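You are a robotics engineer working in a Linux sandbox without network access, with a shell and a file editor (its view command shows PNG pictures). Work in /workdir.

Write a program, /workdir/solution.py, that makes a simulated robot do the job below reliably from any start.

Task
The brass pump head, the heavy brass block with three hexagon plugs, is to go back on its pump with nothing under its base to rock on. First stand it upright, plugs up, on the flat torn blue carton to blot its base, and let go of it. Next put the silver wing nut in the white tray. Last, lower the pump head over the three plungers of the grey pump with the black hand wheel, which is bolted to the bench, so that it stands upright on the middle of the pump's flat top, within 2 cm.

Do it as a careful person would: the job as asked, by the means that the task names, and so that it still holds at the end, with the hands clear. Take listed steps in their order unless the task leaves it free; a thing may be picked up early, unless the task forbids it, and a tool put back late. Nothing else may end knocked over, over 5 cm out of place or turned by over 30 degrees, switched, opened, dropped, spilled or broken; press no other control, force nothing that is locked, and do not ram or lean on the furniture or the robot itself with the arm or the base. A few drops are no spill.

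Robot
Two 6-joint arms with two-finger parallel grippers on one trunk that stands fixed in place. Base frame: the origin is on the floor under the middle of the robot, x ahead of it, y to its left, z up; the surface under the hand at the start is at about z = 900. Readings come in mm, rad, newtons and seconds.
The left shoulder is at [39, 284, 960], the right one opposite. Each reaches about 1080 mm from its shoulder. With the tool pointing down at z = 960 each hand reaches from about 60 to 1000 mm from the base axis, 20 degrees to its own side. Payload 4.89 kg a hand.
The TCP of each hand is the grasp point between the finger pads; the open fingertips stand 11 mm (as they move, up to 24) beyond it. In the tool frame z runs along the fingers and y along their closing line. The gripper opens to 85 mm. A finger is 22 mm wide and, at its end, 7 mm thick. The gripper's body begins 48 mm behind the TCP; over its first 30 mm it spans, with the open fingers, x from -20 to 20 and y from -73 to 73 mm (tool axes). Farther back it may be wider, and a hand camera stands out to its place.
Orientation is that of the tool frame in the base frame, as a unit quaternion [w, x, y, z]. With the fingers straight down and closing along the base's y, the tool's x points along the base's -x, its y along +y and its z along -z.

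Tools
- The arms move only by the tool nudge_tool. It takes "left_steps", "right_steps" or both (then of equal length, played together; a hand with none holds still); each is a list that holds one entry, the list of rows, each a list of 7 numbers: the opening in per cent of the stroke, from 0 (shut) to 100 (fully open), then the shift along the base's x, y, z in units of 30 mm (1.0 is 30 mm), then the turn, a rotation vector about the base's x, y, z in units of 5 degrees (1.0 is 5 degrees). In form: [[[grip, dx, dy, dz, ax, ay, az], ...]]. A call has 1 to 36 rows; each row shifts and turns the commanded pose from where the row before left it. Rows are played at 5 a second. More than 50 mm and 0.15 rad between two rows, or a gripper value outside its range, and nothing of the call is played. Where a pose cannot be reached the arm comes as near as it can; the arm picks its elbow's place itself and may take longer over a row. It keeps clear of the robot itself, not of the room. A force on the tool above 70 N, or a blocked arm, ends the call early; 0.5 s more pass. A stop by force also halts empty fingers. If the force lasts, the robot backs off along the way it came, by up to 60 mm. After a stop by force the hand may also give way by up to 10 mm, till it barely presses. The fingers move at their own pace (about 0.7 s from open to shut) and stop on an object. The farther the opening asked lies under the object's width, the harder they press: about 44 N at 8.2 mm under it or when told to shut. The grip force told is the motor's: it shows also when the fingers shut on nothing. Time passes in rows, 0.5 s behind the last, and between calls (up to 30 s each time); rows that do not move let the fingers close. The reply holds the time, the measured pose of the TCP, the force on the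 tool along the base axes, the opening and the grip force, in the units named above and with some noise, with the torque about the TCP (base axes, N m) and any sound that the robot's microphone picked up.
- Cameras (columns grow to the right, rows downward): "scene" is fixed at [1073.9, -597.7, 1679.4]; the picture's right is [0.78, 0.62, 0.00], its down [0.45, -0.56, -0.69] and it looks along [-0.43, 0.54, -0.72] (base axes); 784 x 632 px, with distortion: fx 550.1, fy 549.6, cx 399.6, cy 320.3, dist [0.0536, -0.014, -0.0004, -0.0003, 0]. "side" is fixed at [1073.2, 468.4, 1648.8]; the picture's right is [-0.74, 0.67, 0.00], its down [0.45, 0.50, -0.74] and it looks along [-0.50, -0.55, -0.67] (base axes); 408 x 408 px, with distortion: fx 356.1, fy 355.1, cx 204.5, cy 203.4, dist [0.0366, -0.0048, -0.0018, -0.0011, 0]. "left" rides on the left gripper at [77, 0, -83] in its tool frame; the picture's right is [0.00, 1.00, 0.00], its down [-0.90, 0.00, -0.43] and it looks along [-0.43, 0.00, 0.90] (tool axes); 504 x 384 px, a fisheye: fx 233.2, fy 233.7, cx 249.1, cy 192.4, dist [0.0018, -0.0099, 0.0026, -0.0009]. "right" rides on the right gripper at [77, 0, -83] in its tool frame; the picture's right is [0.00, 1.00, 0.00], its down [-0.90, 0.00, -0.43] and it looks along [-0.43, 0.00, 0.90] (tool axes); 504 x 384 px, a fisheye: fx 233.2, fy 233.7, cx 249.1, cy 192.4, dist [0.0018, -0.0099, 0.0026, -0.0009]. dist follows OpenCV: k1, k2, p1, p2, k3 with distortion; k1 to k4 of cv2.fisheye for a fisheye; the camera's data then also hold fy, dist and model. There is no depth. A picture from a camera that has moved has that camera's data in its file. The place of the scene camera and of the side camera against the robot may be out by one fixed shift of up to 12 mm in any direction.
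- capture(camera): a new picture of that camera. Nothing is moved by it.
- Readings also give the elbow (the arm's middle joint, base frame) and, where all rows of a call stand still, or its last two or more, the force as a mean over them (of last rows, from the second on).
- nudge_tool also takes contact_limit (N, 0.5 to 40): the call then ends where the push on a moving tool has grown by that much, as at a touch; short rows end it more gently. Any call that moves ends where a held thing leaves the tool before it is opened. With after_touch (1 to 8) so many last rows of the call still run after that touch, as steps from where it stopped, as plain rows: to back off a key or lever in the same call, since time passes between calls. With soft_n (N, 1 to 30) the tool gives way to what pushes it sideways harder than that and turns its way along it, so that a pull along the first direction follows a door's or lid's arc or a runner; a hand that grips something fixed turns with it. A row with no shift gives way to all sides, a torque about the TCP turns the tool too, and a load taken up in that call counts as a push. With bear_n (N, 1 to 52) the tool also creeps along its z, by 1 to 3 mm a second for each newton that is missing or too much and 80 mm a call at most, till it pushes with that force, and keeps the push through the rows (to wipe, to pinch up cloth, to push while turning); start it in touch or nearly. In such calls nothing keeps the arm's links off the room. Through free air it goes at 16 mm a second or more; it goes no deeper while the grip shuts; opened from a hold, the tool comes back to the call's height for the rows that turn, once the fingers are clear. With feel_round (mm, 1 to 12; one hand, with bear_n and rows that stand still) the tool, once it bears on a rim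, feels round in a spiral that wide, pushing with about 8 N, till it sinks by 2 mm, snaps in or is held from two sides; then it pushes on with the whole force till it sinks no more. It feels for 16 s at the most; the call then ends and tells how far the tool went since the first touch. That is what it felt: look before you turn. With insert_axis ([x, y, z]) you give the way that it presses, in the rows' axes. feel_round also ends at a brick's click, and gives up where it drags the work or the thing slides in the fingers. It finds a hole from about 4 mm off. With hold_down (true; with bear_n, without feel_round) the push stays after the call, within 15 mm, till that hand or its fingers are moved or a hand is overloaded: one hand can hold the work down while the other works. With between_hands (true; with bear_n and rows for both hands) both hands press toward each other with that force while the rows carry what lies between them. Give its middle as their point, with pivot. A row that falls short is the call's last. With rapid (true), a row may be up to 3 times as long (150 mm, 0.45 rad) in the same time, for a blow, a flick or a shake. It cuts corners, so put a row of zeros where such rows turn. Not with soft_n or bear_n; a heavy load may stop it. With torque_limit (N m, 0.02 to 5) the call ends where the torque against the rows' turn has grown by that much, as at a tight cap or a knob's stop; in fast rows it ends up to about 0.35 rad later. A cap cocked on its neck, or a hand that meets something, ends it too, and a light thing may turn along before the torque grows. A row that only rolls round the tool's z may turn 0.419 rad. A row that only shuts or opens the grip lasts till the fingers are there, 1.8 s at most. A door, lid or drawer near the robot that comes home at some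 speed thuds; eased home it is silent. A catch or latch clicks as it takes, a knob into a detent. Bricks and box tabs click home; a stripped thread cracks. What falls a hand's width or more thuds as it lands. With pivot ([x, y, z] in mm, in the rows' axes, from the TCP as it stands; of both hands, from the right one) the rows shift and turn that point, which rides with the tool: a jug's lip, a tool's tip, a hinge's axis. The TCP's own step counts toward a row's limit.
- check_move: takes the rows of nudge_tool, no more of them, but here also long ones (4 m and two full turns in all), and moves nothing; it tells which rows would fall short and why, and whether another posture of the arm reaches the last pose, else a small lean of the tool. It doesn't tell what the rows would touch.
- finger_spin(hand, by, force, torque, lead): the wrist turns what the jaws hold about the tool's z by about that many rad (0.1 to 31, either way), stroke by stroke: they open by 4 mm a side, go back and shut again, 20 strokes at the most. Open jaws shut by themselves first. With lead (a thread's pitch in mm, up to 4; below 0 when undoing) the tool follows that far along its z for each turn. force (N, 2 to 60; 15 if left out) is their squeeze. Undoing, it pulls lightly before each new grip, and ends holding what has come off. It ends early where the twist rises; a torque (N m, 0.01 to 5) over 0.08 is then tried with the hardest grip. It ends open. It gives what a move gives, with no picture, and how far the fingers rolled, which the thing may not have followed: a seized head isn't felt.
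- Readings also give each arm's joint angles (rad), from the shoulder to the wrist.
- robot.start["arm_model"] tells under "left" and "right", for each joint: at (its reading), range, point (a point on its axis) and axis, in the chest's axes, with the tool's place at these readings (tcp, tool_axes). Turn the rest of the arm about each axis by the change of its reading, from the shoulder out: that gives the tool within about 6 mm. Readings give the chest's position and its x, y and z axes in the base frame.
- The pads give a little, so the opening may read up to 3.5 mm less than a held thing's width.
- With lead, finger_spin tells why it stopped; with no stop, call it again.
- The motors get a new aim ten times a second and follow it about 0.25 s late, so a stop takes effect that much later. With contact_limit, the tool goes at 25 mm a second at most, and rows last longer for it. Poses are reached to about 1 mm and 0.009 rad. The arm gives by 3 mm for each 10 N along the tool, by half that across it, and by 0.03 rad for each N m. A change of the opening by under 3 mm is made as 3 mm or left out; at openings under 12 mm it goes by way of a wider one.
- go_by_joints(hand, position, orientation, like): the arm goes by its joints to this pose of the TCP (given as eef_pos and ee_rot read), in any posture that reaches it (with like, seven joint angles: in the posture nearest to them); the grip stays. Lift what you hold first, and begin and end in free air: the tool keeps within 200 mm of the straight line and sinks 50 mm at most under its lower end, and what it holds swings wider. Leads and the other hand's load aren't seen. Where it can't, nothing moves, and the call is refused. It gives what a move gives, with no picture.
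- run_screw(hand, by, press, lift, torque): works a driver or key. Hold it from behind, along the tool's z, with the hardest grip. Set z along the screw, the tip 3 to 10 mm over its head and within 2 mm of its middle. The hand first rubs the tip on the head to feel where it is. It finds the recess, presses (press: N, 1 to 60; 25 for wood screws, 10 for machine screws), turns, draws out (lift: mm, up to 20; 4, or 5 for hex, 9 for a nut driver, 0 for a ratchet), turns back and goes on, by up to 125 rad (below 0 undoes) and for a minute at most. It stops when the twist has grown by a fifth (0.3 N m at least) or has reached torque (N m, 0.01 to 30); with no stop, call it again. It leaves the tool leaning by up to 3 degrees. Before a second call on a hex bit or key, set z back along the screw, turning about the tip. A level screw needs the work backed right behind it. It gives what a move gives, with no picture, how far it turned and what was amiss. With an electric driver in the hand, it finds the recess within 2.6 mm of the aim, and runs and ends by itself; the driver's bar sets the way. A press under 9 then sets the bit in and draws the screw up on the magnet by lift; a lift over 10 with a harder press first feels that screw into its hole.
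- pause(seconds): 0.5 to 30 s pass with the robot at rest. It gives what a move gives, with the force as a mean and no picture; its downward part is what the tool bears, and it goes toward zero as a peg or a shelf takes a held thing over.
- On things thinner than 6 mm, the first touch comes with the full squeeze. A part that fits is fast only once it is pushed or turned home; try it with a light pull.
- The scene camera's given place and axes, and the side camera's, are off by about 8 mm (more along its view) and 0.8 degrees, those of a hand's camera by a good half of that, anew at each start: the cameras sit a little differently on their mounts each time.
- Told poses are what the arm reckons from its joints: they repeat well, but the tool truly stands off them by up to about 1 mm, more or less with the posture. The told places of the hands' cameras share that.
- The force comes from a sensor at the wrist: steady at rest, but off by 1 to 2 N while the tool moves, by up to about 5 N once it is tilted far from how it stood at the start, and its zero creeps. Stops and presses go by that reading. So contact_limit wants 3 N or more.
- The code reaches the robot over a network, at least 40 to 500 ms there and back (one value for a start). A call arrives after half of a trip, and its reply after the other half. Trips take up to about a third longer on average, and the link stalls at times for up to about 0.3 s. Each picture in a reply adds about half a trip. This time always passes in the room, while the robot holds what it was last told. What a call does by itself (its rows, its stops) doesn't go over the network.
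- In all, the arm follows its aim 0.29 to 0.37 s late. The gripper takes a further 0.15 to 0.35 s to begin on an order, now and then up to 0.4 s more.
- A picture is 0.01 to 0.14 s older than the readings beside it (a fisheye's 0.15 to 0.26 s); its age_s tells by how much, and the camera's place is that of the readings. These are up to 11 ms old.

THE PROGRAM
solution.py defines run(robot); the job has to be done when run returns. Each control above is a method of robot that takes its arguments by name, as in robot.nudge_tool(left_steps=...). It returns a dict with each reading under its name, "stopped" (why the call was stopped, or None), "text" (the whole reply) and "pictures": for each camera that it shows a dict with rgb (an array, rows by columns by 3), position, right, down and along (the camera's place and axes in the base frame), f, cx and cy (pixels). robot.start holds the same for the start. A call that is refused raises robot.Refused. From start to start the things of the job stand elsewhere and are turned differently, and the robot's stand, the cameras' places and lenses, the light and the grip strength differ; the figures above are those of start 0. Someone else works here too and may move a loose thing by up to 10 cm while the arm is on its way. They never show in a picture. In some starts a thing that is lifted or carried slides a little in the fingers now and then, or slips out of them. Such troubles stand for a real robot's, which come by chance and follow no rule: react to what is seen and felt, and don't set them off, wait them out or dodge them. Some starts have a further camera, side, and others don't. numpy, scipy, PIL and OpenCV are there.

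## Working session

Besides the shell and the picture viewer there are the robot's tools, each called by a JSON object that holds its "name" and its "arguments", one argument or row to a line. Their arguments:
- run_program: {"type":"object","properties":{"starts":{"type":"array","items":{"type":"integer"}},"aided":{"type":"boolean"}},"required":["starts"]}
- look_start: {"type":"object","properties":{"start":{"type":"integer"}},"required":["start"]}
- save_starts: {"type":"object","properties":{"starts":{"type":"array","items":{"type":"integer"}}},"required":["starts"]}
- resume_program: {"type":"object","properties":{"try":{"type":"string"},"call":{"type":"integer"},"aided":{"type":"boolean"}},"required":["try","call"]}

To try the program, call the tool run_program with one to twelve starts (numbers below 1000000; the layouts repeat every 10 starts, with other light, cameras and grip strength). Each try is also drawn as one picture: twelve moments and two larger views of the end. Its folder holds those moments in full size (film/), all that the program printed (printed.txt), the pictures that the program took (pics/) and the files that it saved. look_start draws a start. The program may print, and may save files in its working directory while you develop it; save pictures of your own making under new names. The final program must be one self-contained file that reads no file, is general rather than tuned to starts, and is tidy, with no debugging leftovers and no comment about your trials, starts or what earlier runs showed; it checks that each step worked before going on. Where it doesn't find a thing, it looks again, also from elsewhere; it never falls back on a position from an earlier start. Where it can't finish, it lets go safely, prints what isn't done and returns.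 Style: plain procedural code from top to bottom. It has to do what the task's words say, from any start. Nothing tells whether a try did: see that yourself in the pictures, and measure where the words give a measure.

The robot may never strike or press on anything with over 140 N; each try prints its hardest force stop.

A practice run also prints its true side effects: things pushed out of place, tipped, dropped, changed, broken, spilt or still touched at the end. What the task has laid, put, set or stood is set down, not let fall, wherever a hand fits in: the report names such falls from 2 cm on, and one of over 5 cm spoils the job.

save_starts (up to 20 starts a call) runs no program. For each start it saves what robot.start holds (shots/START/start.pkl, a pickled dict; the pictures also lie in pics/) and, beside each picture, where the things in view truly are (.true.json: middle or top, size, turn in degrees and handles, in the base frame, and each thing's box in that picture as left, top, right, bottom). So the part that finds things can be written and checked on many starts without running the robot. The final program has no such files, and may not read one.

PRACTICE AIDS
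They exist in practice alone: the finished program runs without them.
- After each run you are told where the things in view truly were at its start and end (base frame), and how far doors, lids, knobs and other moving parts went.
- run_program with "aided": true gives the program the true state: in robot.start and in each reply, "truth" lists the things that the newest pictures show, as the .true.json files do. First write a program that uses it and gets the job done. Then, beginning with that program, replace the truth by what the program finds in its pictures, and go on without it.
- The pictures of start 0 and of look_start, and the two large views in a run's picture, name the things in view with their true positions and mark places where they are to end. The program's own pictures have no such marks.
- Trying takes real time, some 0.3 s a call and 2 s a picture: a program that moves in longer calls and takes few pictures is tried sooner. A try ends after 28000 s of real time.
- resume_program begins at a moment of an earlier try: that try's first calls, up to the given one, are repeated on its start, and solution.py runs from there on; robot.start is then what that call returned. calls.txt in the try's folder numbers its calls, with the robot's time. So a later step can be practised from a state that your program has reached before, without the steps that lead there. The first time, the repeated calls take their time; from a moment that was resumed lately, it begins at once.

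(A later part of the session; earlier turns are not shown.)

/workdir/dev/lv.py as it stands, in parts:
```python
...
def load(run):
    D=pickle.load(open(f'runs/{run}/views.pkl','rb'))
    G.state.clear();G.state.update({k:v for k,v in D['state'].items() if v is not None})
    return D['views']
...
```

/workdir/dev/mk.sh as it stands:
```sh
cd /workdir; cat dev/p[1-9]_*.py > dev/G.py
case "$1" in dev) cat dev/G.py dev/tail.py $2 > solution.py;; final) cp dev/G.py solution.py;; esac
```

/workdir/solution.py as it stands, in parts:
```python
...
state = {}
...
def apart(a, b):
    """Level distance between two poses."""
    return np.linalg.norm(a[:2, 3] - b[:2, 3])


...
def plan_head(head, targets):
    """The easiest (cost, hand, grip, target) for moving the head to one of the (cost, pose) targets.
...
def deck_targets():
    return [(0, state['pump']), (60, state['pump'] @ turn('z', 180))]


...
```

```bash
cd /workdir && awk '$1>200' runs/030_start219/log.txt | grep -E "take_head|track_head|TRUE brass|follow|pick_|carry_|seated" | sed -E 's/take_head\(.*\) -> /take -> /' | cut -c1-140; cat dev/u20.py; python dev/u20.py | tail -60
```

```text
 214.6 take -> (right, <0.0 0.0 53.0 y180.0 t170.0>, <549.9 99.0 899.0 y89.5 t0.6>) [0.8]
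 218.6 track_head(view#29, <866.4 -352.6 911.5 y51.9 t3.8>) -> (0.82, <865.9 -352.2 911.8 y51.8 t4.2>) [0.2]
 225.3    TRUE brass pump head [866.0, -354.0, 936.0] y-128.0 t4
 225.3 track_head(view#30, <865.9 -352.2 911.8 y51.8 t4.2>) -> (0.77, <866.1 -352.2 912.4 y51.8 t4.4>) [0.2]
 230.1    TRUE brass pump head [866.0, -356.0, 944.0] y-130.0 t4
 230.1 track_head(view#31, <867.2 -352.8 922.4 y51.8 t4.3>) -> (0.77, <866.3 -355.0 920.6 y49.4 t3.6>) [0.3]
 230.1 pick_head(right, <0.0 0.0 53.0 y180.0 t170.0>) -> True [0.7]
 233.3    TRUE brass pump head [886.0, -191.0, 970.0] y-122.0 t3
 233.3 track_head(view#32, <885.4 -190.0 946.0 y57.9 t3.1>) -> (0.79, <886.0 -190.1 945.7 y57.7 t3.3>) [0.2]
 236.5    TRUE brass pump head [810.0, -68.0, 989.0] y-113.0 t2
 236.5 track_head(view#33, <810.4 -67.0 965.2 y66.9 t2.0>) -> (0.78, <810.2 -68.0 965.7 y66.6 t1.4>) [0.3]
 239.8    TRUE brass pump head [654.0, -107.0, 967.0] y-105.0 t1
 239.8 track_head(view#34, <655.3 -107.1 943.9 y74.9 t0.6>) -> (0.78, <654.7 -107.1 943.1 y75.0 t0.8>) [0.2]
 242.9    TRUE brass pump head [549.0, -11.0, 966.0] y-96.0 t1
 242.9 track_head(view#35, <549.2 -12.1 942.3 y83.3 t0.4>) -> (0.79, <549.1 -12.0 941.9 y83.3 t0.8>) [0.3]
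 245.6    TRUE brass pump head [548.0, 100.0, 967.0] y-90.0 t1
 245.6 track_head(view#36, <549.3 98.8 942.9 y89.3 t1.0>) -> (0.79, <549.6 98.8 943.2 y89.0 t1.5>) [0.4]
 245.6 carry_head(right, <549.9 99.0 899.0 y89.5 t0.6>) -> True [1.7]
 253.4    follow right <549.7 103.1 975.9 y-87.6 t171.0> off 17.6 w 18.7 F [-0.8, -0.1, -7.0] stopped in row 27 (right hand): the force on t
 254.8    TRUE brass pump head [550.0, 101.0, 924.0] y-90.0 t0
 254.8 track_head(view#37, <550.2 98.8 900.7 y89.7 t1.1>) -> (0.82, <550.1 99.7 899.3 y90.0 t0.8>) [0.2]
 259.6 track_head(view#38, <550.1 99.7 899.3 y90.0 t0.8>) -> (0.86, <550.3 101.2 897.8 y90.0 t1.3>) [0.2]
 273.4 take -> (left, <0.0 0.0 53.0 y-0.0 t170.0>, <790.3 109.6 981.9 y89.5 t0.0>) [0.8]
 281.8 track_head(view#41, <549.4 100.3 899.4 y89.9 t0.5>) -> (0.79, <549.5 98.9 899.1 y89.9 t0.7>) [0.2]
 288.9 track_head(view#42, <549.5 98.9 899.1 y89.9 t0.7>) -> (0.78, <549.3 100.2 900.2 y89.8 t0.3>) [0.1]
 293.4    TRUE brass pump head [550.0, 100.0, 932.0] y-91.0 t0
 293.4 track_head(view#43, <549.1 99.8 908.9 y89.8 t0.3>) -> (0.73, <549.6 99.5 908.0 y88.7 t0.4>) [0.2]
 293.4 pick_head(left, <0.0 0.0 53.0 y-0.0 t170.0>) -> True [0.6]
 295.5    follow left <600.1 101.6 1017.7 y90.1 t169.0> off 123.3 w 0.0 F [-0.2, 0.6, 0.4] stopped in row 5 (left hand): the held thing left
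 296.9 carry_head(left, <789.9 108.4 981.7 y89.5 t0.0>) -> False [0.0]
 300.9    TRUE brass pump head [555.0, 100.0, 924.0] y-91.0 t0
 300.9 take -> (left, <0.0 0.0 53.0 y-0.0 t170.0>, <790.3 109.6 981.9 y89.5 t0.0>) [0.6]
 308.9 track_head(view#46, <554.9 100.2 899.3 y87.9 t0.1>) -> (0.81, <555.0 98.5 898.8 y88.1 t0.8>) [0.2]
 315.8 track_head(view#47, <555.0 98.5 898.8 y88.1 t0.8>) -> (0.80, <554.7 99.7 900.1 y88.0 t0.3>) [0.2]
 320.7    TRUE brass pump head [555.0, 100.0, 931.0] y-92.0 t0
 320.7 track_head(view#48, <554.6 99.4 910.1 y88.0 t0.3>) -> (0.76, <554.9 99.5 907.3 y87.0 t0.4>) [0.1]
 320.7 pick_head(left, <0.0 0.0 53.0 y-0.0 t170.0>) -> True [0.6]
 325.3    TRUE brass pump head [790.0, 109.0, 1053.0] y-90.0 t1
 325.3 track_head(view#49, <789.7 108.5 1029.7 y89.4 t0.1>) -> (0.77, <790.3 108.3 1029.3 y89.0 t1.1>) [0.2]
 325.3 carry_head(left, <789.7 108.6 981.6 y89.5 t0.0>) -> True [0.2]
 333.3    follow left <790.7 106.5 1058.2 y91.4 t169.4> off 16.4 w 18.7 F [-0.4, 1.6, -7.2] stopped in row 29 (left hand): the force on the 
 334.8    TRUE brass pump head [790.0, 109.0, 1006.0] y-90.0 t0
 334.8 track_head(view#50, <790.2 108.1 981.9 y89.7 t0.1>) -> (0.72, <789.8 107.4 981.8 y89.6 t0.6>) [0.2]
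 334.8 seated(<789.8 107.4 981.8 y89.6 t0.6>, <789.7 108.6 981.6 y89.5 t0.0>, 3) -> True [0.0]
 339.5 track_head(view#51, <789.8 107.4 981.8 y89.6 t0.6>) -> (0.81, <790.2 107.1 981.3 y89.7 t0.6>) [0.2]
 339.5 seated(<790.2 107.1 981.3 y89.7 t0.6>, <789.7 108.6 981.6 y89.5 t0.0>, 2.50) -> True [0.0]
import glob,re,numpy as np
P=r'<(\S+) (\S+) (\S+) y(\S+) t(\S+)>'
for d in sorted(glob.glob('runs/01[24569]_*')+glob.glob('runs/02*')):
    lines=open(d+'/log.txt').read().split('\n');held=False;out=[];last=None
    for i,l in enumerate(lines):
        if 'pick_head' in l and 'True' in l: held=True
        if 'release_head' in l or 'left the tool' in l: 
            if 'left the tool' in l and held:
                nxt=[x for x in lines[i:i+8] if 'TRUE' in x and('brass' in x or 'carton' in x)]
                out.append('DROP from %s -> %s'%(last,' | '.join(x.split('TRUE')[1].replace('brass pump ','').replace('torn ','') for x in nxt[:2])))
            held=False
        m=re.search(r'track_head\(view#\d+, '+P+r'\) -> \((\S+), '+P,l)
        if m:
            v=[float(x) for x in m.groups()];last=[round(x) for x in v[6:9]]
            if held and (np.linalg.norm(np.subtract(v[:3],v[6:9]))>3.5 or abs(v[4]-v[10])>3): out.append('slide %s tilt %.0f'%(np.round(np.subtract(v[6:9],v[:3])),v[10]))
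    if out: print(d[5:],'; '.join(out))
012_start1 slide [2. 1. 0.] tilt 4
012_start2 slide [-0. -2. -0.] tilt 4
012_start3 slide [ 2. -1. -5.] tilt 4
012_start6 slide [-1. -1. -2.] tilt 5
012_start7 slide [-1. -0. -6.] tilt 1
014_start100 slide [ 0.  2. -6.] tilt 3
014_start101 slide [ 1. -0. -5.] tilt 0
014_start102 slide [ 0. -2. -0.] tilt 4
014_start103 slide [ 1. -1.  0.] tilt 4
014_start104 slide [-0.  0. -2.] tilt 5; slide [-1. -1. -7.] tilt 3
014_start105 slide [ 0.  0. -7.] tilt 0; slide [ 0. -1. -4.] tilt 2; slide [ 0. -2. -9.] tilt 1
014_start107 slide [-1. -1. -4.] tilt 0
014_start109 slide [1. 1. 0.] tilt 3
015_start121 slide [2. 2. 0.] tilt 4; DROP from [751, -56, 946] ->  head [883.0, 6.0, 925.0] y-171.0 t120
015_start122 slide [ 0. -0. -4.] tilt 0; slide [-0. -0. -4.] tilt 1; DROP from [854, 55, 963] ->  head [967.0, 174.0, 931.0] y-89.0 t124
015_start123 slide [ 0.  1. -5.] tilt 0; slide [ 3. -2.  0.] tilt 3; DROP from [891, -93, 944] ->  head [886.0, -22.0, 924.0] y-174.0 t0; DROP from [874, 137, 971] ->  head [838.0, 198.0, 929.0] y-103.0 t6; slide [ 0.  0. -4.] tilt 1; slide [-1. -0. -5.] tilt 0
015_start124 slide [ 0.  1. -2.] tilt 4; DROP from [824, -140, 945] ->  head [915.0, -85.0, 925.0] y-154.0 t120
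015_start125 DROP from [784, -405, 943] ->  head [792.0, -400.0, 924.0] y111.0 t0; slide [ 0. -2.  0.] tilt 4
016_start125 slide [ 1. -2.  0.] tilt 3
016_start126 slide [ 0.  1. -4.] tilt 0; slide [-1.  2. -6.] tilt 1; slide [-0. -0. -2.] tilt 5; slide [ 0.  1. -7.] tilt 0
016_start127 slide [-2. -0. -2.] tilt 4
016_start128 slide [ 1. -2.  0.] tilt 3; DROP from [869, -207, 935] ->  head [867.0, -65.0, 924.0] y150.0 t0
016_start129 slide [1. 4. 0.] tilt 4
019_start150 slide [ 1.  1. -2.] tilt 4
019_start151 slide [1. 2. 0.] tilt 3
019_start152 DROP from [499, 199, 929] ->  head [518.0, 91.0, 924.0] y-89.0 t0; slide [ 0. -3. -0.] tilt 4; slide [-1. -1. -6.] tilt 0
019_start153 slide [-2. -0. -8.] tilt 0; slide [ 2. -2.  0.] tilt 3; slide [  0.  -0. -11.] tilt 0
019_start154 DROP from [502, 102, 930] ->  head [480.0, 50.0, 924.0] y-96.0 t0 |  head [482.0, 50.0, 924.0] y-96.0 t0; DROP from [447, -403, 943] ->  head [545.0, -478.0, 924.0] y-179.0 t0; slide [-0. -0. -1.] tilt 5
019_start155 slide [ 0. -2. -0.] tilt 4
019_start156 slide [ 0.  0. -2.] tilt 5
019_start158 slide [ 2. -3.  0.] tilt 4
019_start159 slide [ 1.  2. -0.] tilt 4
020_start176 DROP from [500, 200, 930] ->  head [501.0, 173.0, 924.0] y-89.0 t0; slide [ 0.  0. -2.] tilt 5
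021_start201 slide [2. 2. 0.] tilt 3; DROP from [762, -216, 942] ->  head [767.0, -163.0, 924.0] y-147.0 t0 |  carton [771.0, -217.0, 920.0] y113.0 t159; DROP from [766, -162, 925] ->  head [786.0, -96.0, 924.0] y-137.0 t0
021_start202 DROP from [498, 201, 928] ->  head [526.0, 59.0, 924.0] y-89.0 t0 |  head [525.0, 59.0, 924.0] y-89.0 t0; slide [ 0.  1. -4.] tilt 0
021_start203 DROP from [514, -362, 943] ->  head [544.0, -359.0, 924.0] y175.0 t0; slide [-1. -0. -4.] tilt 0; slide [ 2. -1.  0.] tilt 3
021_start205 DROP from [447, 99, 930] ->  head [468.0, 44.0, 924.0] y-90.0 t0; DROP from [465, 44, 930] ->  head [466.0, 42.0, 924.0] y-90.0 t0; slide [ 0. -0. -5.] tilt 0; slide [ 2. -3.  0.] tilt 4; slide [-2.  1. -8.] tilt 1; slide [ -0.  -0. -18.] tilt 1
021_start206 slide [ 0. -0. -2.] tilt 5
021_start207 slide [-0.  1. -5.] tilt 0
021_start208 slide [ 0. -3. -0.] tilt 4
022_start212 DROP from [499, 200, 930] ->  head [467.0, 199.0, 924.0] y-88.0 t0; DROP from [533, -111, 943] ->  head [521.0, -214.0, 924.0] y-88.0 t0 |  head [520.0, -214.0, 924.0] y-88.0 t0; slide [-0. -0. -4.] tilt 0; slide [ 0.  0. -5.] tilt 0; slide [ 0. -4.  0.] tilt 4
022_start213 slide [ 1. -1. -8.] tilt 1; slide [ -2.   3. -16.] tilt 4; slide [ 0.  1. -3.] tilt 5; slide [ 1.  2. -6.] tilt 4
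022_start214 slide [ -1.   1. -10.] tilt 1; slide [-0.  1. -1.] tilt 5; slide [ 0. -1. -4.] tilt 1
022_start215 slide [-0. -1. -6.] tilt 0; slide [ 1. -2. -0.] tilt 4
022_start216 slide [ 0.  0. -2.] tilt 4
022_start217 slide [-0. -0. -2.] tilt 4
022_start218 DROP from [503, 149, 930] ->  head [505.0, 151.0, 924.0] y-92.0 t0 |  head [506.0, 151.0, 924.0] y-92.0 t0; slide [ 1. -2.  0.] tilt 4
022_start220 DROP from [549, 152, 928] ->  head [567.0, -16.0, 924.0] y-91.0 t0 |  head [566.0, -16.0, 924.0] y-91.0 t0; DROP from [564, -14, 930] ->  head [566.0, -151.0, 924.0] y-93.0 t0 |  head [565.0, -151.0, 924.0] y-93.0 t0; slide [ 1.  0. -4.] tilt 1
022_start221 slide [ 0.  0. -3.] tilt 5Traceback (most recent call last):
  File "/workdir/dev/u20.py", line 4, in <module>
    lines=open(d+'/log.txt').read().split('\n');held=False;out=[];last=None
          ~~~~^^^^^^^^^^^^^^
FileNotFoundError: [Errno 2] No such file or directory: 'runs/023_start219/log.txt'
```

```bash
cd /workdir && python - <<'E'
import sys
sys.path.insert(0,'dev'); from ed import sub
sub(4, '''    """For weak fingers: the head's first place, from where the other hand can go on without leaning."""
    place = state['first place']
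    if not state['weak'] or apart(state['head'], place) < 100:
        return []
    return [(40 + plan_head(place, deck_targets())[0], place)]
''', '''    """The head's first place, for the other hand to take over where one hand can hardly go the whole way."""
    place = state['first place']
    return [(80 + plan_head(place, deck_targets())[0], place)] if apart(state['head'], place) > 100 else []
''')
sub(4, "(8 if state['weak'] else 1)", "(10 if state['weak'] else 1)")
E
sh dev/mk.sh final; awk 'length>120' solution.py; python -m pyflakes solution.py 2>&1 | head
```

```text
python3.13: No module named pyflakes
```

{"name": "run_program", "arguments": {
  "starts": [310,311,312,313,314,315,316,317,318,319]
}}

```text
start 310: the program ran to its end; ended at 367 s after 145 calls; force stops 0; side effects: none; picture: runs/031_start310/film.png
truly, at the start (base frame, mm): brass pump head middle [550.0, 150.0, 924.0], turned -90.0 degrees; torn carton middle [860.0, -331.0, 908.0], turned -4.0 degrees; wing nut middle [799.0, 107.0, 992.0], turned -90.0 degrees; white sorting tray middle [425.0, -48.0, 909.0], turned -169.0 degrees; pump deck top [790.0, 160.0, 982.0], turned -90.0 degrees; valve plug middle [550.0, 180.0, 951.0], turned -90.0 degrees; valve plug middle [550.0, 150.0, 951.0], turned -90.0 degrees; valve plug middle [550.0, 120.0, 951.0], turned -90.0 degrees; left pump plunger middle [790.0, 190.0, 987.0], slid to -0.0 (shut -4.0, open 4.0); middle pump plunger middle [790.0, 160.0, 991.0], slid to 3.5 (shut -4.0, open 4.0); worn oil seal middle [790.0, 190.0, 984.0], turned -90.0 degrees; worn oil seal middle [790.0, 160.0, 984.0], turned -40.0 degrees; worn oil seal middle [790.0, 130.0, 984.0], turned 10.0 degrees; right pump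 plunger middle [790.0, 130.0, 984.0], slid to -3.5 (shut -4.0, open 4.0); pump hand wheel middle [790.0, 246.0, 948.0], turned to 0.0 degrees (shut 0.0, open 360.0); hex key middle [680.0, 35.0, 902.0], turned -10.0 degrees
truly, at the end (base frame, mm): brass pump head middle [790.0, 159.0, 1006.0], turned -90.0 degrees; torn carton middle [860.0, -331.0, 908.0], turned -4.0 degrees; wing nut middle [425.0, -49.0, 914.0], turned -52.0 degrees; white sorting tray middle [425.0, -48.0, 909.0], turned -169.0 degrees; pump deck top [790.0, 160.0, 982.0], turned -90.0 degrees; shop rag middle [449.0, 679.0, 914.0], its own corners [[465.0, 745.0, 901.0], [487.0, 596.0, 903.0], [424.0, 612.0, 917.0], [423.0, 714.0, 901.0]], 42% lying open
truly, parts that move: left pump plunger slides from -4 (shut) to 4 (open) mm: -0 at the start, -0 to -0 on the way, -0 at the end; middle pump plunger slides from -4 (shut) to 4 (open) mm: 3.5 at the start, 3.5 to 3.5 on the way, 3.5 at the end; right pump plunger slides from -4 (shut) to 4 (open) mm: -3.5 at the start, -3.5 to -3.5 on the way, -3.5 at the end; pump hand wheel turns from 0 (shut) to 360 (open) degrees: 0 at the start, 0 to 0 on the way, 0 at the end; torn carton flap turns from 0 (shut) to 120 (open) degrees: 2.4 at the start, 2.4 to 3 on the way, 2.4 at the end
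The pump head has slid in the fingers and is set down for a new grip.
The pump head slipped out of the fingers.
The pump head slipped out of the fingers.
Done: blotting the pump head on the carton
Done: putting the wing nut in the tray
Done: seating the pump head on the pump
Done: taking the hands clear

start 311: the program ran to its end; ended at 392 s after 143 calls; force stops 0; side effects: none; picture: runs/031_start311/film.png
truly, at the start (base frame, mm): brass pump head middle [450.0, 150.0, 924.0], turned -90.0 degrees; torn carton middle [771.0, -218.0, 907.0], turned -49.0 degrees; wing nut middle [699.0, 107.0, 992.0], turned -90.0 degrees; white sorting tray middle [469.0, -294.0, 909.0], turned 144.0 degrees; pump deck top [690.0, 160.0, 982.0], turned -90.0 degrees; water seal middle [580.0, -281.0, 902.0], turned 10.0 degrees; scuffed brass spacer middle [601.0, -250.0, 904.0], turned -70.0 degrees; water seal middle [599.0, -292.0, 902.0], turned -50.0 degrees; oil seal middle [620.0, -223.0, 902.0], turned -90.0 degrees; valve plug middle [450.0, 150.0, 951.0], turned -90.0 degrees; valve plug middle [450.0, 120.0, 951.0], turned -90.0 degrees; clean brass spacer middle [628.0, -277.0, 904.0], turned -12.0 degrees; valve plug middle [450.0, 180.0, 951.0], turned -90.0 degrees; water seal middle [625.0, -303.0, 902.0], turned -90.0 degrees; oil seal middle [635.0, -242.0, 902.0], turned -60.0 degrees; large o-ring middle [569.0, -136.0, 901.0], turned 20.0 degrees
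truly, at the end (base frame, mm): brass pump head middle [690.0, 160.0, 1006.0], turned -90.0 degrees; torn carton middle [772.0, -217.0, 907.0], turned -49.0 degrees; wing nut middle [468.0, -293.0, 914.0], turned -163.0 degrees; white sorting tray middle [469.0, -294.0, 909.0], turned 144.0 degrees; pump deck top [690.0, 160.0, 982.0], turned -90.0 degrees; shop rag middle [349.0, 679.0, 914.0], its own corners [[365.0, 745.0, 901.0], [387.0, 596.0, 903.0], [324.0, 612.0, 917.0], [323.0, 714.0, 901.0]], 42% lying open; seal carrier middle [650.0, -450.0, 906.0], turned -70.0 degrees; steel dip cup middle [705.0, -600.0, 925.0], turned -90.0 degrees; nail brush middle [720.0, 560.0, 917.0], turned -80.0 degrees
truly, parts that move: left pump plunger slides from -4 (shut) to 4 (open) mm: -0 at the start, -0 to -0 on the way, -0 at the end; middle pump plunger slides from -4 (shut) to 4 (open) mm: 3.5 at the start, 3.5 to 3.5 on the way, 3.5 at the end; right pump plunger slides from -4 (shut) to 4 (open) mm: -3.5 at the start, -3.5 to -3.5 on the way, -3.5 at the end; pump hand wheel turns from 0 (shut) to 360 (open) degrees: 0 at the start, 0 to 0 on the way, 0 at the end; torn carton flap turns from 0 (shut) to 120 (open) degrees: -0 at the start, -4.2 to -0 on the way, -4.2 at the end
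Done: blotting the pump head on the carton
The wing nut slipped out of the fingers.
The wing nut is not in the fingers.
Done: putting the wing nut in the tray
Done: seating the pump head on the pump
Done: taking the hands clear

start 312: the program ran to its end; ended at 287 s after 106 calls; force stops 0; side effects: none; picture: runs/031_start312/film.png
truly, at the start (base frame, mm): brass pump head middle [500.0, 200.0, 924.0], turned -90.0 degrees; torn carton middle [882.0, -265.0, 907.0], turned -172.0 degrees; wing nut middle [749.0, 157.0, 992.0], turned -90.0 degrees; white sorting tray middle [418.0, -19.0, 909.0], turned -85.0 degrees; pump deck top [740.0, 210.0, 982.0], turned -90.0 degrees; valve plug middle [500.0, 230.0, 951.0], turned -90.0 degrees; valve plug middle [500.0, 200.0, 951.0], turned -90.0 degrees; valve plug middle [500.0, 170.0, 951.0], turned -90.0 degrees; middle pump plunger middle [740.0, 210.0, 991.0], slid to 3.5 (shut -4.0, open 4.0); left pump plunger middle [740.0, 240.0, 987.0], slid to -0.0 (shut -4.0, open 4.0); worn oil seal middle [740.0, 240.0, 984.0], turned -90.0 degrees; worn oil seal middle [740.0, 210.0, 984.0], turned -40.0 degrees; worn oil seal middle [740.0, 180.0, 984.0], turned 10.0 degrees; right pump plunger middle [740.0, 180.0, 984.0], slid to -3.5 (shut -4.0, open 4.0)
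truly, at the end (base frame, mm): brass pump head middle [740.0, 210.0, 1006.0], turned -90.0 degrees; torn carton middle [883.0, -266.0, 907.0], turned -172.0 degrees; wing nut middle [419.0, -21.0, 914.0], turned -51.0 degrees; white sorting tray middle [418.0, -19.0, 909.0], turned -85.0 degrees; pump deck top [740.0, 210.0, 982.0], turned -90.0 degrees; shop rag middle [399.0, 729.0, 914.0], its own corners [[415.0, 795.0, 901.0], [437.0, 646.0, 903.0], [374.0, 662.0, 917.0], [373.0, 764.0, 901.0]], 42% lying open
truly, parts that move: middle pump plunger slides from -4 (shut) to 4 (open) mm: 3.5 at the start, 3.5 to 3.5 on the way, 3.5 at the end; left pump plunger slides from -4 (shut) to 4 (open) mm: -0 at the start, -0 to -0 on the way, -0 at the end; right pump plunger slides from -4 (shut) to 4 (open) mm: -3.5 at the start, -3.5 to -3.5 on the way, -3.5 at the end; pump hand wheel turns from 0 (shut) to 360 (open) degrees: 0 at the start, 0 to 0 on the way, 0 at the end; torn carton flap turns from 0 (shut) to 120 (open) degrees: -0 at the start, -5.9 to -0 on the way, -5.9 at the end; top right spares cabinet drawer slides from 0 (shut) to 125 (open) mm: 0 at the start, 0 to 0 on the way, 0 at the end; middle right spares cabinet drawer slides from 0 (shut) to 125 (open) mm: 0 at the start, 0 to 0 on the way, 0 at the end; top third spares cabinet drawer slides from 0 (shut) to 125 (open) mm: 0 at the start, 0 to 0 on the way, 0 at the end
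Done: blotting the pump head on the carton
Done: putting the wing nut in the tray
Done: seating the pump head on the pump
Done: taking the hands clear

start 313: the program ran to its end; ended at 416 s after 170 calls; force stops 0; side effects: none; picture: runs/031_start313/film.png
truly, at the start (base frame, mm): brass pump head middle [500.0, 200.0, 924.0], turned -90.0 degrees; torn carton middle [899.0, -273.0, 907.0], turned -134.0 degrees; wing nut middle [749.0, 157.0, 992.0], turned -90.0 degrees; white sorting tray middle [542.0, -224.0, 909.0], turned -178.0 degrees; pump deck top [740.0, 210.0, 982.0], turned -90.0 degrees; valve plug middle [500.0, 170.0, 951.0], turned -90.0 degrees; valve plug middle [500.0, 200.0, 951.0], turned -90.0 degrees; valve plug middle [500.0, 230.0, 951.0], turned -90.0 degrees; middle pump plunger middle [740.0, 210.0, 991.0], slid to 3.5 (shut -4.0, open 4.0); worn oil seal middle [740.0, 180.0, 984.0], turned 10.0 degrees; right pump plunger middle [740.0, 180.0, 984.0], slid to -3.5 (shut -4.0, open 4.0); hex key middle [630.0, 85.0, 902.0], turned -10.0 degrees; worn oil seal middle [740.0, 210.0, 984.0], turned -40.0 degrees; left pump plunger middle [740.0, 240.0, 987.0], slid to -0.0 (shut -4.0, open 4.0); worn oil seal middle [740.0, 240.0, 984.0], turned -90.0 degrees; pump hand wheel middle [740.0, 296.0, 948.0], turned to 0.0 degrees (shut 0.0, open 360.0)
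truly, at the end (base frame, mm): brass pump head middle [740.0, 210.0, 1006.0], turned -90.0 degrees; torn carton middle [901.0, -274.0, 907.0], turned -134.0 degrees; wing nut middle [541.0, -224.0, 914.0], turned -53.0 degrees; white sorting tray middle [542.0, -224.0, 909.0], turned -177.0 degrees; pump deck top [740.0, 210.0, 982.0], turned -90.0 degrees; shop rag middle [399.0, 729.0, 914.0], its own corners [[415.0, 795.0, 901.0], [437.0, 646.0, 903.0], [374.0, 662.0, 917.0], [373.0, 764.0, 901.0]], 42% lying open
truly, parts that move: middle pump plunger slides from -4 (shut) to 4 (open) mm: 3.5 at the start, 3.5 to 3.5 on the way, 3.5 at the end; right pump plunger slides from -4 (shut) to 4 (open) mm: -3.5 at the start, -3.5 to -3.5 on the way, -3.5 at the end; left pump plunger slides from -4 (shut) to 4 (open) mm: -0 at the start, -0 to -0 on the way, -0 at the end; pump hand wheel turns from 0 (shut) to 360 (open) degrees: 0 at the start, 0 to 0 on the way, 0 at the end; torn carton flap turns from 0 (shut) to 120 (open) degrees: -0 at the start, -6.1 to -0 on the way, -6.1 at the end; top right spares cabinet drawer slides from 0 (shut) to 125 (open) mm: 0 at the start, 0 to 0 on the way, 0 at the end; middle right spares cabinet drawer slides from 0 (shut) to 125 (open) mm: 0 at the start, 0 to 0 on the way, 0 at the end; top third spares cabinet drawer slides from 0 (shut) to 125 (open) mm: 0 at the start, 0 to 0 on the way, 0 at the end
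The pump head slipped out of the fingers.
The pump head slipped out of the fingers.
Done: blotting the pump head on the carton
The wing nut slipped out of the fingers.
Done: putting the wing nut in the tray
The pump head slipped out of the fingers.
Done: seating the pump head on the pump
Done: taking the hands clear

start 314: the program ran to its end; ended at 275 s after 102 calls; force stops 0; side effects: none; picture: runs/031_start314/film.png
truly, at the start (base frame, mm): brass pump head middle [500.0, 100.0, 924.0], turned -90.0 degrees; torn carton middle [823.0, -300.0, 907.0], turned 64.0 degrees; wing nut middle [749.0, 57.0, 992.0], turned -90.0 degrees; white sorting tray middle [517.0, -272.0, 909.0], turned -66.0 degrees; pump deck top [740.0, 110.0, 982.0], turned -90.0 degrees; valve plug middle [500.0, 130.0, 951.0], turned -90.0 degrees; valve plug middle [500.0, 100.0, 951.0], turned -90.0 degrees; valve plug middle [500.0, 70.0, 951.0], turned -90.0 degrees; left pump plunger middle [740.0, 140.0, 987.0], slid to -0.0 (shut -4.0, open 4.0); worn oil seal middle [740.0, 140.0, 984.0], turned -90.0 degrees; middle pump plunger middle [740.0, 110.0, 991.0], slid to 3.5 (shut -4.0, open 4.0); worn oil seal middle [740.0, 110.0, 984.0], turned -40.0 degrees; pump hand wheel middle [740.0, 196.0, 948.0], turned to 0.0 degrees (shut 0.0, open 360.0); worn oil seal middle [740.0, 80.0, 984.0], turned 10.0 degrees; right pump plunger middle [740.0, 80.0, 984.0], slid to -3.5 (shut -4.0, open 4.0); hex key middle [630.0, -15.0, 902.0], turned -10.0 degrees
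truly, at the end (base frame, mm): brass pump head middle [740.0, 110.0, 1006.0], turned -90.0 degrees; torn carton middle [822.0, -300.0, 907.0], turned 64.0 degrees; wing nut middle [517.0, -272.0, 914.0], turned -162.0 degrees; white sorting tray middle [517.0, -272.0, 909.0], turned -66.0 degrees; pump deck top [740.0, 110.0, 982.0], turned -90.0 degrees; shop rag middle [399.0, 629.0, 914.0], its own corners [[415.0, 695.0, 901.0], [437.0, 546.0, 903.0], [374.0, 562.0, 917.0], [373.0, 664.0, 901.0]], 42% lying open; seal carrier middle [700.0, -500.0, 906.0], turned -70.0 degrees
truly, parts that move: left pump plunger slides from -4 (shut) to 4 (open) mm: -0 at the start, -0 to -0 on the way, -0 at the end; middle pump plunger slides from -4 (shut) to 4 (open) mm: 3.5 at the start, 3.5 to 3.5 on the way, 3.5 at the end; pump hand wheel turns from 0 (shut) to 360 (open) degrees: 0 at the start, 0 to 0 on the way, 0 at the end; right pump plunger slides from -4 (shut) to 4 (open) mm: -3.5 at the start, -3.5 to -3.5 on the way, -3.5 at the end; torn carton flap turns from 0 (shut) to 120 (open) degrees: -0 at the start, -6.1 to -0 on the way, -6.1 at the end
Done: blotting the pump head on the carton
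Done: putting the wing nut in the tray
Done: seating the pump head on the pump
Done: taking the hands clear

start 315: the program ran to its end; ended at 278 s after 104 calls; force stops 0; side effects: none; picture: runs/031_start315/film.png
truly, at the start (base frame, mm): brass pump head middle [450.0, 100.0, 924.0], turned -90.0 degrees; torn carton middle [858.0, -383.0, 907.0], turned -156.0 degrees; wing nut middle [699.0, 57.0, 992.0], turned -90.0 degrees; white sorting tray middle [424.0, -339.0, 909.0], turned 113.0 degrees; pump deck top [690.0, 110.0, 982.0], turned -90.0 degrees; valve plug middle [450.0, 100.0, 951.0], turned -90.0 degrees; valve plug middle [450.0, 70.0, 951.0], turned -90.0 degrees; valve plug middle [450.0, 130.0, 951.0], turned -90.0 degrees; middle pump plunger middle [690.0, 110.0, 991.0], slid to 3.5 (shut -4.0, open 4.0); worn oil seal middle [690.0, 110.0, 984.0], turned -40.0 degrees; worn oil seal middle [690.0, 80.0, 984.0], turned 10.0 degrees; right pump plunger middle [690.0, 80.0, 984.0], slid to -3.5 (shut -4.0, open 4.0); left pump plunger middle [690.0, 140.0, 987.0], slid to -0.0 (shut -4.0, open 4.0); worn oil seal middle [690.0, 140.0, 984.0], turned -90.0 degrees; hex key middle [580.0, -15.0, 902.0], turned -10.0 degrees; pump hand wheel middle [690.0, 196.0, 948.0], turned to 0.0 degrees (shut 0.0, open 360.0)
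truly, at the end (base frame, mm): brass pump head middle [690.0, 112.0, 1006.0], turned -90.0 degrees; torn carton middle [858.0, -385.0, 907.0], turned -156.0 degrees; wing nut middle [423.0, -339.0, 914.0], turned -168.0 degrees; white sorting tray middle [424.0, -339.0, 909.0], turned 113.0 degrees; pump deck top [690.0, 110.0, 982.0], turned -90.0 degrees; shop rag middle [349.0, 629.0, 914.0], its own corners [[365.0, 695.0, 901.0], [387.0, 546.0, 903.0], [324.0, 562.0, 917.0], [323.0, 664.0, 901.0]], 42% lying open; seal carrier middle [650.0, -500.0, 906.0], turned -70.0 degrees; water seal middle [580.0, -331.0, 902.0], turned 10.0 degrees; water seal middle [599.0, -342.0, 902.0], turned -50.0 degrees; task lamp button middle [670.0, 705.0, 912.0], slid to -0.0 (shut 0.0, open 3.0); water seal middle [625.0, -353.0, 902.0], turned -90.0 degrees; steel dip cup middle [705.0, -650.0, 925.0], turned -90.0 degrees; nail brush middle [720.0, 510.0, 917.0], turned -80.0 degrees; scuffed brass spacer middle [602.0, -299.0, 904.0], turned -70.0 degrees
truly, parts that move: middle pump plunger slides from -4 (shut) to 4 (open) mm: 3.5 at the start, 3.5 to 3.5 on the way, 3.5 at the end; right pump plunger slides from -4 (shut) to 4 (open) mm: -3.5 at the start, -3.5 to -3.5 on the way, -3.5 at the end; left pump plunger slides from -4 (shut) to 4 (open) mm: -0 at the start, -0 to -0 on the way, -0 at the end; pump hand wheel turns from 0 (shut) to 360 (open) degrees: 0 at the start, 0 to 0 on the way, 0 at the end; task lamp button slides from 0 (shut) to 3 (open) mm: -0 at the start, -0 to -0 on the way, -0 at the end; torn carton flap turns from 0 (shut) to 120 (open) degrees: -0 at the start, -6.1 to -0 on the way, -6.1 at the end; top right spares cabinet drawer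 slides from 0 (shut) to 125 (open) mm: 0 at the start, 0 to 0 on the way, 0 at the end; middle right spares cabinet drawer slides from 0 (shut) to 125 (open) mm: 0 at the start, 0 to 0 on the way, 0 at the end
Done: blotting the pump head on the carton
Done: putting the wing nut in the tray
Done: seating the pump head on the pump
Done: taking the hands clear

start 316: the program ran to its end; ended at 275 s after 101 calls; force stops 0; side effects: none; picture: runs/031_start316/film.png
truly, at the start (base frame, mm): brass pump head middle [500.0, 200.0, 924.0], turned -90.0 degrees; torn carton middle [892.0, -26.0, 907.0], turned 26.0 degrees; wing nut middle [749.0, 157.0, 992.0], turned -90.0 degrees; white sorting tray middle [541.0, -285.0, 909.0], turned 100.0 degrees; pump deck top [740.0, 210.0, 982.0], turned -90.0 degrees; valve plug middle [500.0, 230.0, 951.0], turned -90.0 degrees; valve plug middle [500.0, 200.0, 951.0], turned -90.0 degrees; valve plug middle [500.0, 170.0, 951.0], turned -90.0 degrees; large o-ring middle [619.0, -86.0, 901.0], turned 20.0 degrees; large o-ring middle [627.0, -63.0, 902.0], turned -70.0 degrees; left pump plunger middle [740.0, 240.0, 987.0], slid to -0.0 (shut -4.0, open 4.0); water seal middle [630.0, -231.0, 902.0], turned 10.0 degrees; worn oil seal middle [740.0, 240.0, 984.0], turned -90.0 degrees; scuffed brass spacer middle [652.0, -199.0, 904.0], turned -70.0 degrees; middle pump plunger middle [740.0, 210.0, 991.0], slid to 3.5 (shut -4.0, open 4.0); large o-ring middle [636.0, -65.0, 901.0], turned 0.0 degrees
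truly, at the end (base frame, mm): brass pump head middle [741.0, 209.0, 1006.0], turned -90.0 degrees; torn carton middle [891.0, -25.0, 907.0], turned 26.0 degrees; wing nut middle [541.0, -286.0, 914.0], turned -56.0 degrees; white sorting tray middle [541.0, -285.0, 909.0], turned 100.0 degrees; pump deck top [740.0, 210.0, 982.0], turned -90.0 degrees; shop rag middle [399.0, 729.0, 914.0], its own corners [[415.0, 795.0, 901.0], [437.0, 646.0, 903.0], [374.0, 662.0, 917.0], [373.0, 764.0, 901.0]], 42% lying open
truly, parts that move: left pump plunger slides from -4 (shut) to 4 (open) mm: -0 at the start, -0 to -0 on the way, -0 at the end; middle pump plunger slides from -4 (shut) to 4 (open) mm: 3.5 at the start, 3.5 to 3.5 on the way, 3.5 at the end; right pump plunger slides from -4 (shut) to 4 (open) mm: -3.5 at the start, -3.5 to -3.5 on the way, -3.5 at the end; pump hand wheel turns from 0 (shut) to 360 (open) degrees: 0 at the start, 0 to 0 on the way, 0 at the end; torn carton flap turns from 0 (shut) to 120 (open) degrees: -0 at the start, -6.1 to -0 on the way, -6.1 at the end; middle left spares cabinet drawer slides from 0 (shut) to 125 (open) mm: 0 at the start, 0 to 0 on the way, 0 at the end; middle second spares cabinet drawer slides from 0 (shut) to 125 (open) mm: 0 at the start, 0 to 0 on the way, 0 at the end
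Done: blotting the pump head on the carton
Done: putting the wing nut in the tray
Done: seating the pump head on the pump
Done: taking the hands clear

start 317: the program ran to its end; ended at 322 s after 111 calls; force stops 0; side effects: none; picture: runs/031_start317/film.png
truly, at the start (base frame, mm): brass pump head middle [450.0, 200.0, 924.0], turned -90.0 degrees; torn carton middle [859.0, 37.0, 907.0], turned 11.0 degrees; wing nut middle [686.0, 163.0, 992.0], turned -3.0 degrees; white sorting tray middle [361.0, -50.0, 909.0], turned -73.0 degrees; pump deck top [690.0, 210.0, 982.0], turned -90.0 degrees; valve plug middle [450.0, 230.0, 951.0], turned -90.0 degrees; valve plug middle [450.0, 200.0, 951.0], turned -90.0 degrees; valve plug middle [450.0, 170.0, 951.0], turned -90.0 degrees; left pump plunger middle [690.0, 240.0, 987.0], slid to -0.0 (shut -4.0, open 4.0); worn oil seal middle [690.0, 240.0, 984.0], turned -90.0 degrees; middle pump plunger middle [690.0, 210.0, 991.0], slid to 3.5 (shut -4.0, open 4.0); worn oil seal middle [690.0, 210.0, 984.0], turned -40.0 degrees; pump hand wheel middle [690.0, 296.0, 948.0], turned to 0.0 degrees (shut 0.0, open 360.0); worn oil seal middle [690.0, 180.0, 984.0], turned 10.0 degrees; right pump plunger middle [690.0, 180.0, 984.0], slid to -3.5 (shut -4.0, open 4.0); large o-ring middle [569.0, -86.0, 901.0], turned 20.0 degrees
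truly, at the end (base frame, mm): brass pump head middle [690.0, 209.0, 1006.0], turned -90.0 degrees; torn carton middle [859.0, 37.0, 907.0], turned 11.0 degrees; wing nut middle [361.0, -50.0, 914.0], turned 33.0 degrees; white sorting tray middle [361.0, -50.0, 909.0], turned -73.0 degrees; pump deck top [690.0, 210.0, 982.0], turned -90.0 degrees; shop rag middle [349.0, 729.0, 914.0], its own corners [[365.0, 795.0, 901.0], [387.0, 646.0, 903.0], [324.0, 662.0, 917.0], [323.0, 764.0, 901.0]], 42% lying open; steel dip cup middle [705.0, -550.0, 925.0], turned -90.0 degrees; seal carrier middle [650.0, -400.0, 906.0], turned -70.0 degrees; nail brush middle [720.0, 610.0, 917.0], turned -80.0 degrees
truly, parts that move: left pump plunger slides from -4 (shut) to 4 (open) mm: -0 at the start, -0 to -0 on the way, -0 at the end; middle pump plunger slides from -4 (shut) to 4 (open) mm: 3.5 at the start, 3.5 to 3.5 on the way, 3.5 at the end; pump hand wheel turns from 0 (shut) to 360 (open) degrees: 0 at the start, 0 to 0 on the way, 0 at the end; right pump plunger slides from -4 (shut) to 4 (open) mm: -3.5 at the start, -3.5 to -3.5 on the way, -3.5 at the end; torn carton flap turns from 0 (shut) to 120 (open) degrees: -0 at the start, -5.3 to -0 on the way, -5.3 at the end; middle left spares cabinet drawer slides from 0 (shut) to 125 (open) mm: 0 at the start, 0 to 0 on the way, 0 at the end; top left spares cabinet drawer slides from 0 (shut) to 125 (open) mm: 0 at the start, 0 to 0 on the way, 0 at the end; bottom left spares cabinet drawer slides from 0 (shut) to 125 (open) mm: 0 at the start, 0 to 0 on the way, 0 at the end
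The pump head slipped out of the fingers.
Done: blotting the pump head on the carton
Done: putting the wing nut in the tray
Done: seating the pump head on the pump
Done: taking the hands clear

start 318: the program ran to its end; ended at 312 s after 100 calls; force stops 0; side effects: none; picture: runs/031_start318/film.png
truly, at the start (base frame, mm): brass pump head middle [500.0, 150.0, 924.0], turned -90.0 degrees; torn carton middle [865.0, -219.0, 907.0], turned -154.0 degrees; wing nut middle [749.0, 107.0, 992.0], turned -90.0 degrees; white sorting tray middle [515.0, -186.0, 909.0], turned 16.0 degrees; pump deck top [740.0, 160.0, 982.0], turned -90.0 degrees; valve plug middle [500.0, 180.0, 951.0], turned -90.0 degrees; valve plug middle [500.0, 150.0, 951.0], turned -90.0 degrees; valve plug middle [500.0, 120.0, 951.0], turned -90.0 degrees; large o-ring middle [619.0, -136.0, 901.0], turned 20.0 degrees; large o-ring middle [627.0, -113.0, 902.0], turned -70.0 degrees; large o-ring middle [636.0, -115.0, 901.0], turned 0.0 degrees; scuffed brass spacer middle [651.0, -250.0, 904.0], turned -70.0 degrees; water seal middle [630.0, -281.0, 902.0], turned 10.0 degrees; oil seal middle [670.0, -223.0, 902.0], turned -90.0 degrees; back-up washer middle [671.0, -133.0, 901.0], turned -90.0 degrees; back-up washer middle [679.0, -134.0, 902.0], turned -73.0 degrees
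truly, at the end (base frame, mm): brass pump head middle [740.0, 160.0, 1006.0], turned -90.0 degrees; torn carton middle [867.0, -220.0, 907.0], turned -154.0 degrees; wing nut middle [515.0, -186.0, 914.0], turned -53.0 degrees; white sorting tray middle [515.0, -186.0, 909.0], turned 16.0 degrees; pump deck top [740.0, 160.0, 982.0], turned -90.0 degrees; shop rag middle [399.0, 679.0, 914.0], its own corners [[415.0, 745.0, 901.0], [437.0, 596.0, 903.0], [374.0, 612.0, 917.0], [373.0, 714.0, 901.0]], 42% lying open; seal carrier middle [700.0, -450.0, 906.0], turned -70.0 degrees
truly, parts that move: left pump plunger slides from -4 (shut) to 4 (open) mm: -0 at the start, -0 to -0 on the way, -0 at the end; middle pump plunger slides from -4 (shut) to 4 (open) mm: 3.5 at the start, 3.5 to 3.5 on the way, 3.5 at the end; right pump plunger slides from -4 (shut) to 4 (open) mm: -3.5 at the start, -3.5 to -3.5 on the way, -3.5 at the end; pump hand wheel turns from 0 (shut) to 360 (open) degrees: 0 at the start, 0 to 0 on the way, 0 at the end; torn carton flap turns from 0 (shut) to 120 (open) degrees: -0 at the start, -6.1 to -0 on the way, -6.1 at the end; middle left spares cabinet drawer slides from 0 (shut) to 125 (open) mm: 0 at the start, 0 to 0 on the way, 0 at the end
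Done: blotting the pump head on the carton
Done: putting the wing nut in the tray
Done: seating the pump head on the pump
Done: taking the hands clear

start 319: the program ran to its end; ended at 266 s after 99 calls; force stops 0; side effects: none; picture: runs/031_start319/film.png
truly, at the start (base frame, mm): brass pump head middle [550.0, 100.0, 924.0], turned -90.0 degrees; torn carton middle [878.0, -352.0, 907.0], turned -36.0 degrees; wing nut middle [799.0, 57.0, 992.0], turned -90.0 degrees; white sorting tray middle [588.0, -358.0, 909.0], turned 99.0 degrees; pump deck top [790.0, 110.0, 982.0], turned -90.0 degrees; valve plug middle [550.0, 100.0, 951.0], turned -90.0 degrees; valve plug middle [550.0, 70.0, 951.0], turned -90.0 degrees; valve plug middle [550.0, 130.0, 951.0], turned -90.0 degrees; water seal middle [680.0, -331.0, 902.0], turned 10.0 degrees; scuffed brass spacer middle [702.0, -299.0, 904.0], turned -70.0 degrees; water seal middle [699.0, -342.0, 902.0], turned -50.0 degrees; large o-ring middle [669.0, -186.0, 901.0], turned 20.0 degrees; oil seal middle [720.0, -273.0, 902.0], turned -90.0 degrees; large o-ring middle [677.0, -163.0, 902.0], turned -70.0 degrees; clean brass spacer middle [728.0, -327.0, 904.0], turned -12.0 degrees; water seal middle [725.0, -353.0, 902.0], turned -90.0 degrees
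truly, at the end (base frame, mm): brass pump head middle [790.0, 110.0, 1006.0], turned -90.0 degrees; torn carton middle [877.0, -350.0, 907.0], turned -36.0 degrees; wing nut middle [590.0, -359.0, 914.0], turned -56.0 degrees; white sorting tray middle [588.0, -358.0, 909.0], turned 99.0 degrees; pump deck top [790.0, 110.0, 982.0], turned -90.0 degrees; shop rag middle [449.0, 629.0, 914.0], its own corners [[465.0, 695.0, 901.0], [487.0, 546.0, 903.0], [424.0, 562.0, 917.0], [423.0, 664.0, 901.0]], 42% lying open
truly, parts that move: left pump plunger slides from -4 (shut) to 4 (open) mm: -0 at the start, -0 to -0 on the way, -0 at the end; middle pump plunger slides from -4 (shut) to 4 (open) mm: 3.5 at the start, 3.5 to 3.5 on the way, 3.5 at the end; pump hand wheel turns from 0 (shut) to 360 (open) degrees: 0 at the start, 0 to 0 on the way, 0 at the end; right pump plunger slides from -4 (shut) to 4 (open) mm: -3.5 at the start, -3.5 to -3.5 on the way, -3.5 at the end; torn carton flap turns from 0 (shut) to 120 (open) degrees: -0 at the start, -6.1 to -0 on the way, -6.1 at the end
Done: blotting the pump head on the carton
Done: putting the wing nut in the tray
Done: seating the pump head on the pump
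Done: taking the hands clear
```

```bash
cd /workdir && cat > dev/cm.py <<'E'
import sys,glob,json,numpy as np,cv2
from PIL import Image
CART={0:(860,-331),1:(771,-218),2:(882,-265),3:(899,-273),4:(823,-300),5:(858,-383),6:(892,-26),7:(859,37),8:(865,-219),9:(878,-352)}
TRAY={0:(425,-48),1:(469,-294),2:(418,-19),3:(542,-224),4:(517,-272),5:(424,-339),6:(541,-285),7:(361,-50),8:(515,-186),9:(588,-358)}
rows=[]
for d in sorted(glob.glob('runs/%s_*'%sys.argv[1])):
    n=int(d.split('start')[1]);c=json.load(open(sorted(glob.glob(d+'/pics/*scene*.json'))[0]))
    def px(p,w):
        v=np.array([*p,920])-c['position'];z=v@c['along'];s=w/784
        return (c['cx']+c['f']*(v@c['right'])/z)*s,(c['cy']+c['f']*(v@c['down'])/z)*s,s
    row=[]
    for f in sorted(glob.glob(d+'/film/*.png'))[5:]:
        im=Image.open(f).convert('RGB');pair=[]
        for p in (CART[n%10],TRAY[n%10]):
            x,y,s=px(p,im.width);r=52*s if p in CART.values() else 36*s
            pair.append(np.array(im.crop((int(x-r),int(y-r),int(x+r),int(y+r))).resize((100,100),Image.LANCZOS)))
        t=np.hstack(pair+[np.zeros((100,6,3),np.uint8)]).copy()
        cv2.putText(t,'%d %s'%(n,f.split('_')[-1][:-4]),(2,11),0,.4,(255,255,0),1);row.append(t)
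    rows.append(np.hstack(row))
Image.fromarray(np.vstack(rows)).save('/tmp/v.png')
E
ls runs/031_start310/pics | head -8; python dev/cm.py 031
```

```text
000_left.json
000_left.png
000_right.json
000_right.png
000_scene.json
000_scene.png
000_side.json
000_side.png
```

View /tmp/v.png

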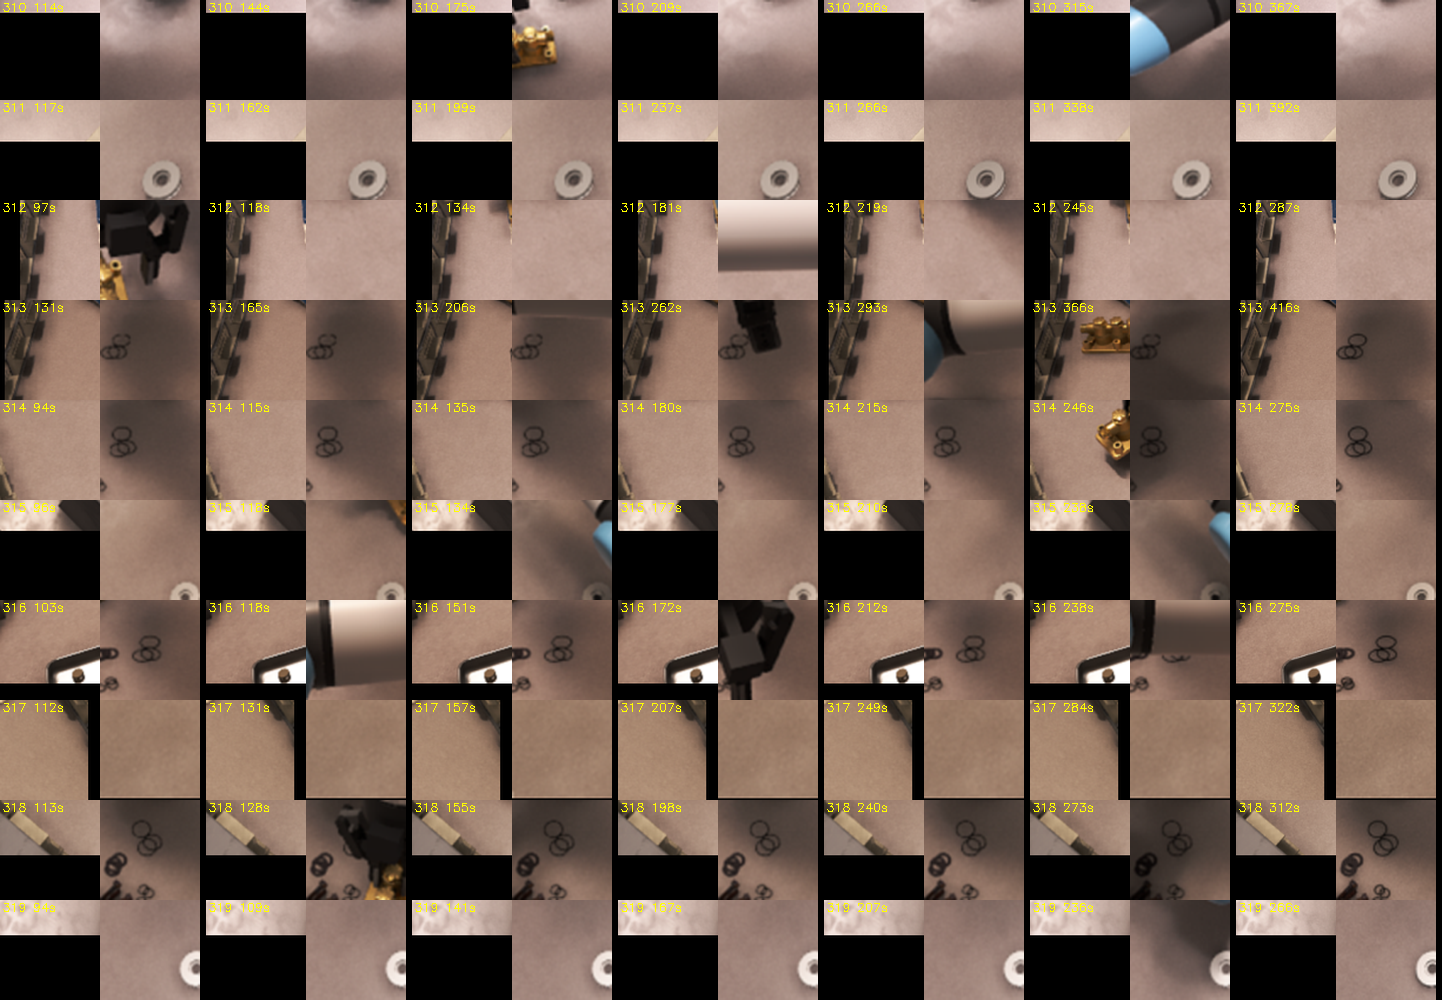

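```bash
cd /workdir && python - <<'E'
import glob,json
from PIL import Image
for d in sorted(glob.glob('runs/031_*'))[:4]:
    c=json.load(open(d+'/pics/000_scene.json'))
    print(Image.open(d+'/pics/000_scene.png').size,Image.open(sorted(glob.glob(d+'/film/*.png'))[5]).size,c['cx'],c['cy'],c['f'])
E
sed -i "s|s=w/784|s=w/Image.open(d+'/pics/000_scene.png').width|" dev/cm.py; sed -i "s|r=52\*s if p in CART.values() else 36\*s|r=(0.1 if p in CART.values() else 0.065)*c['f']*s|" dev/cm.py; python dev/cm.py 031
```

```text
(784, 632) (640, 400) 399.6 320.3 625.9
(784, 632) (640, 400) 399.6 320.3 573.1
(784, 632) (640, 400) 399.6 320.3 821.0
(784, 632) (640, 400) 399.6 320.3 756.3
```

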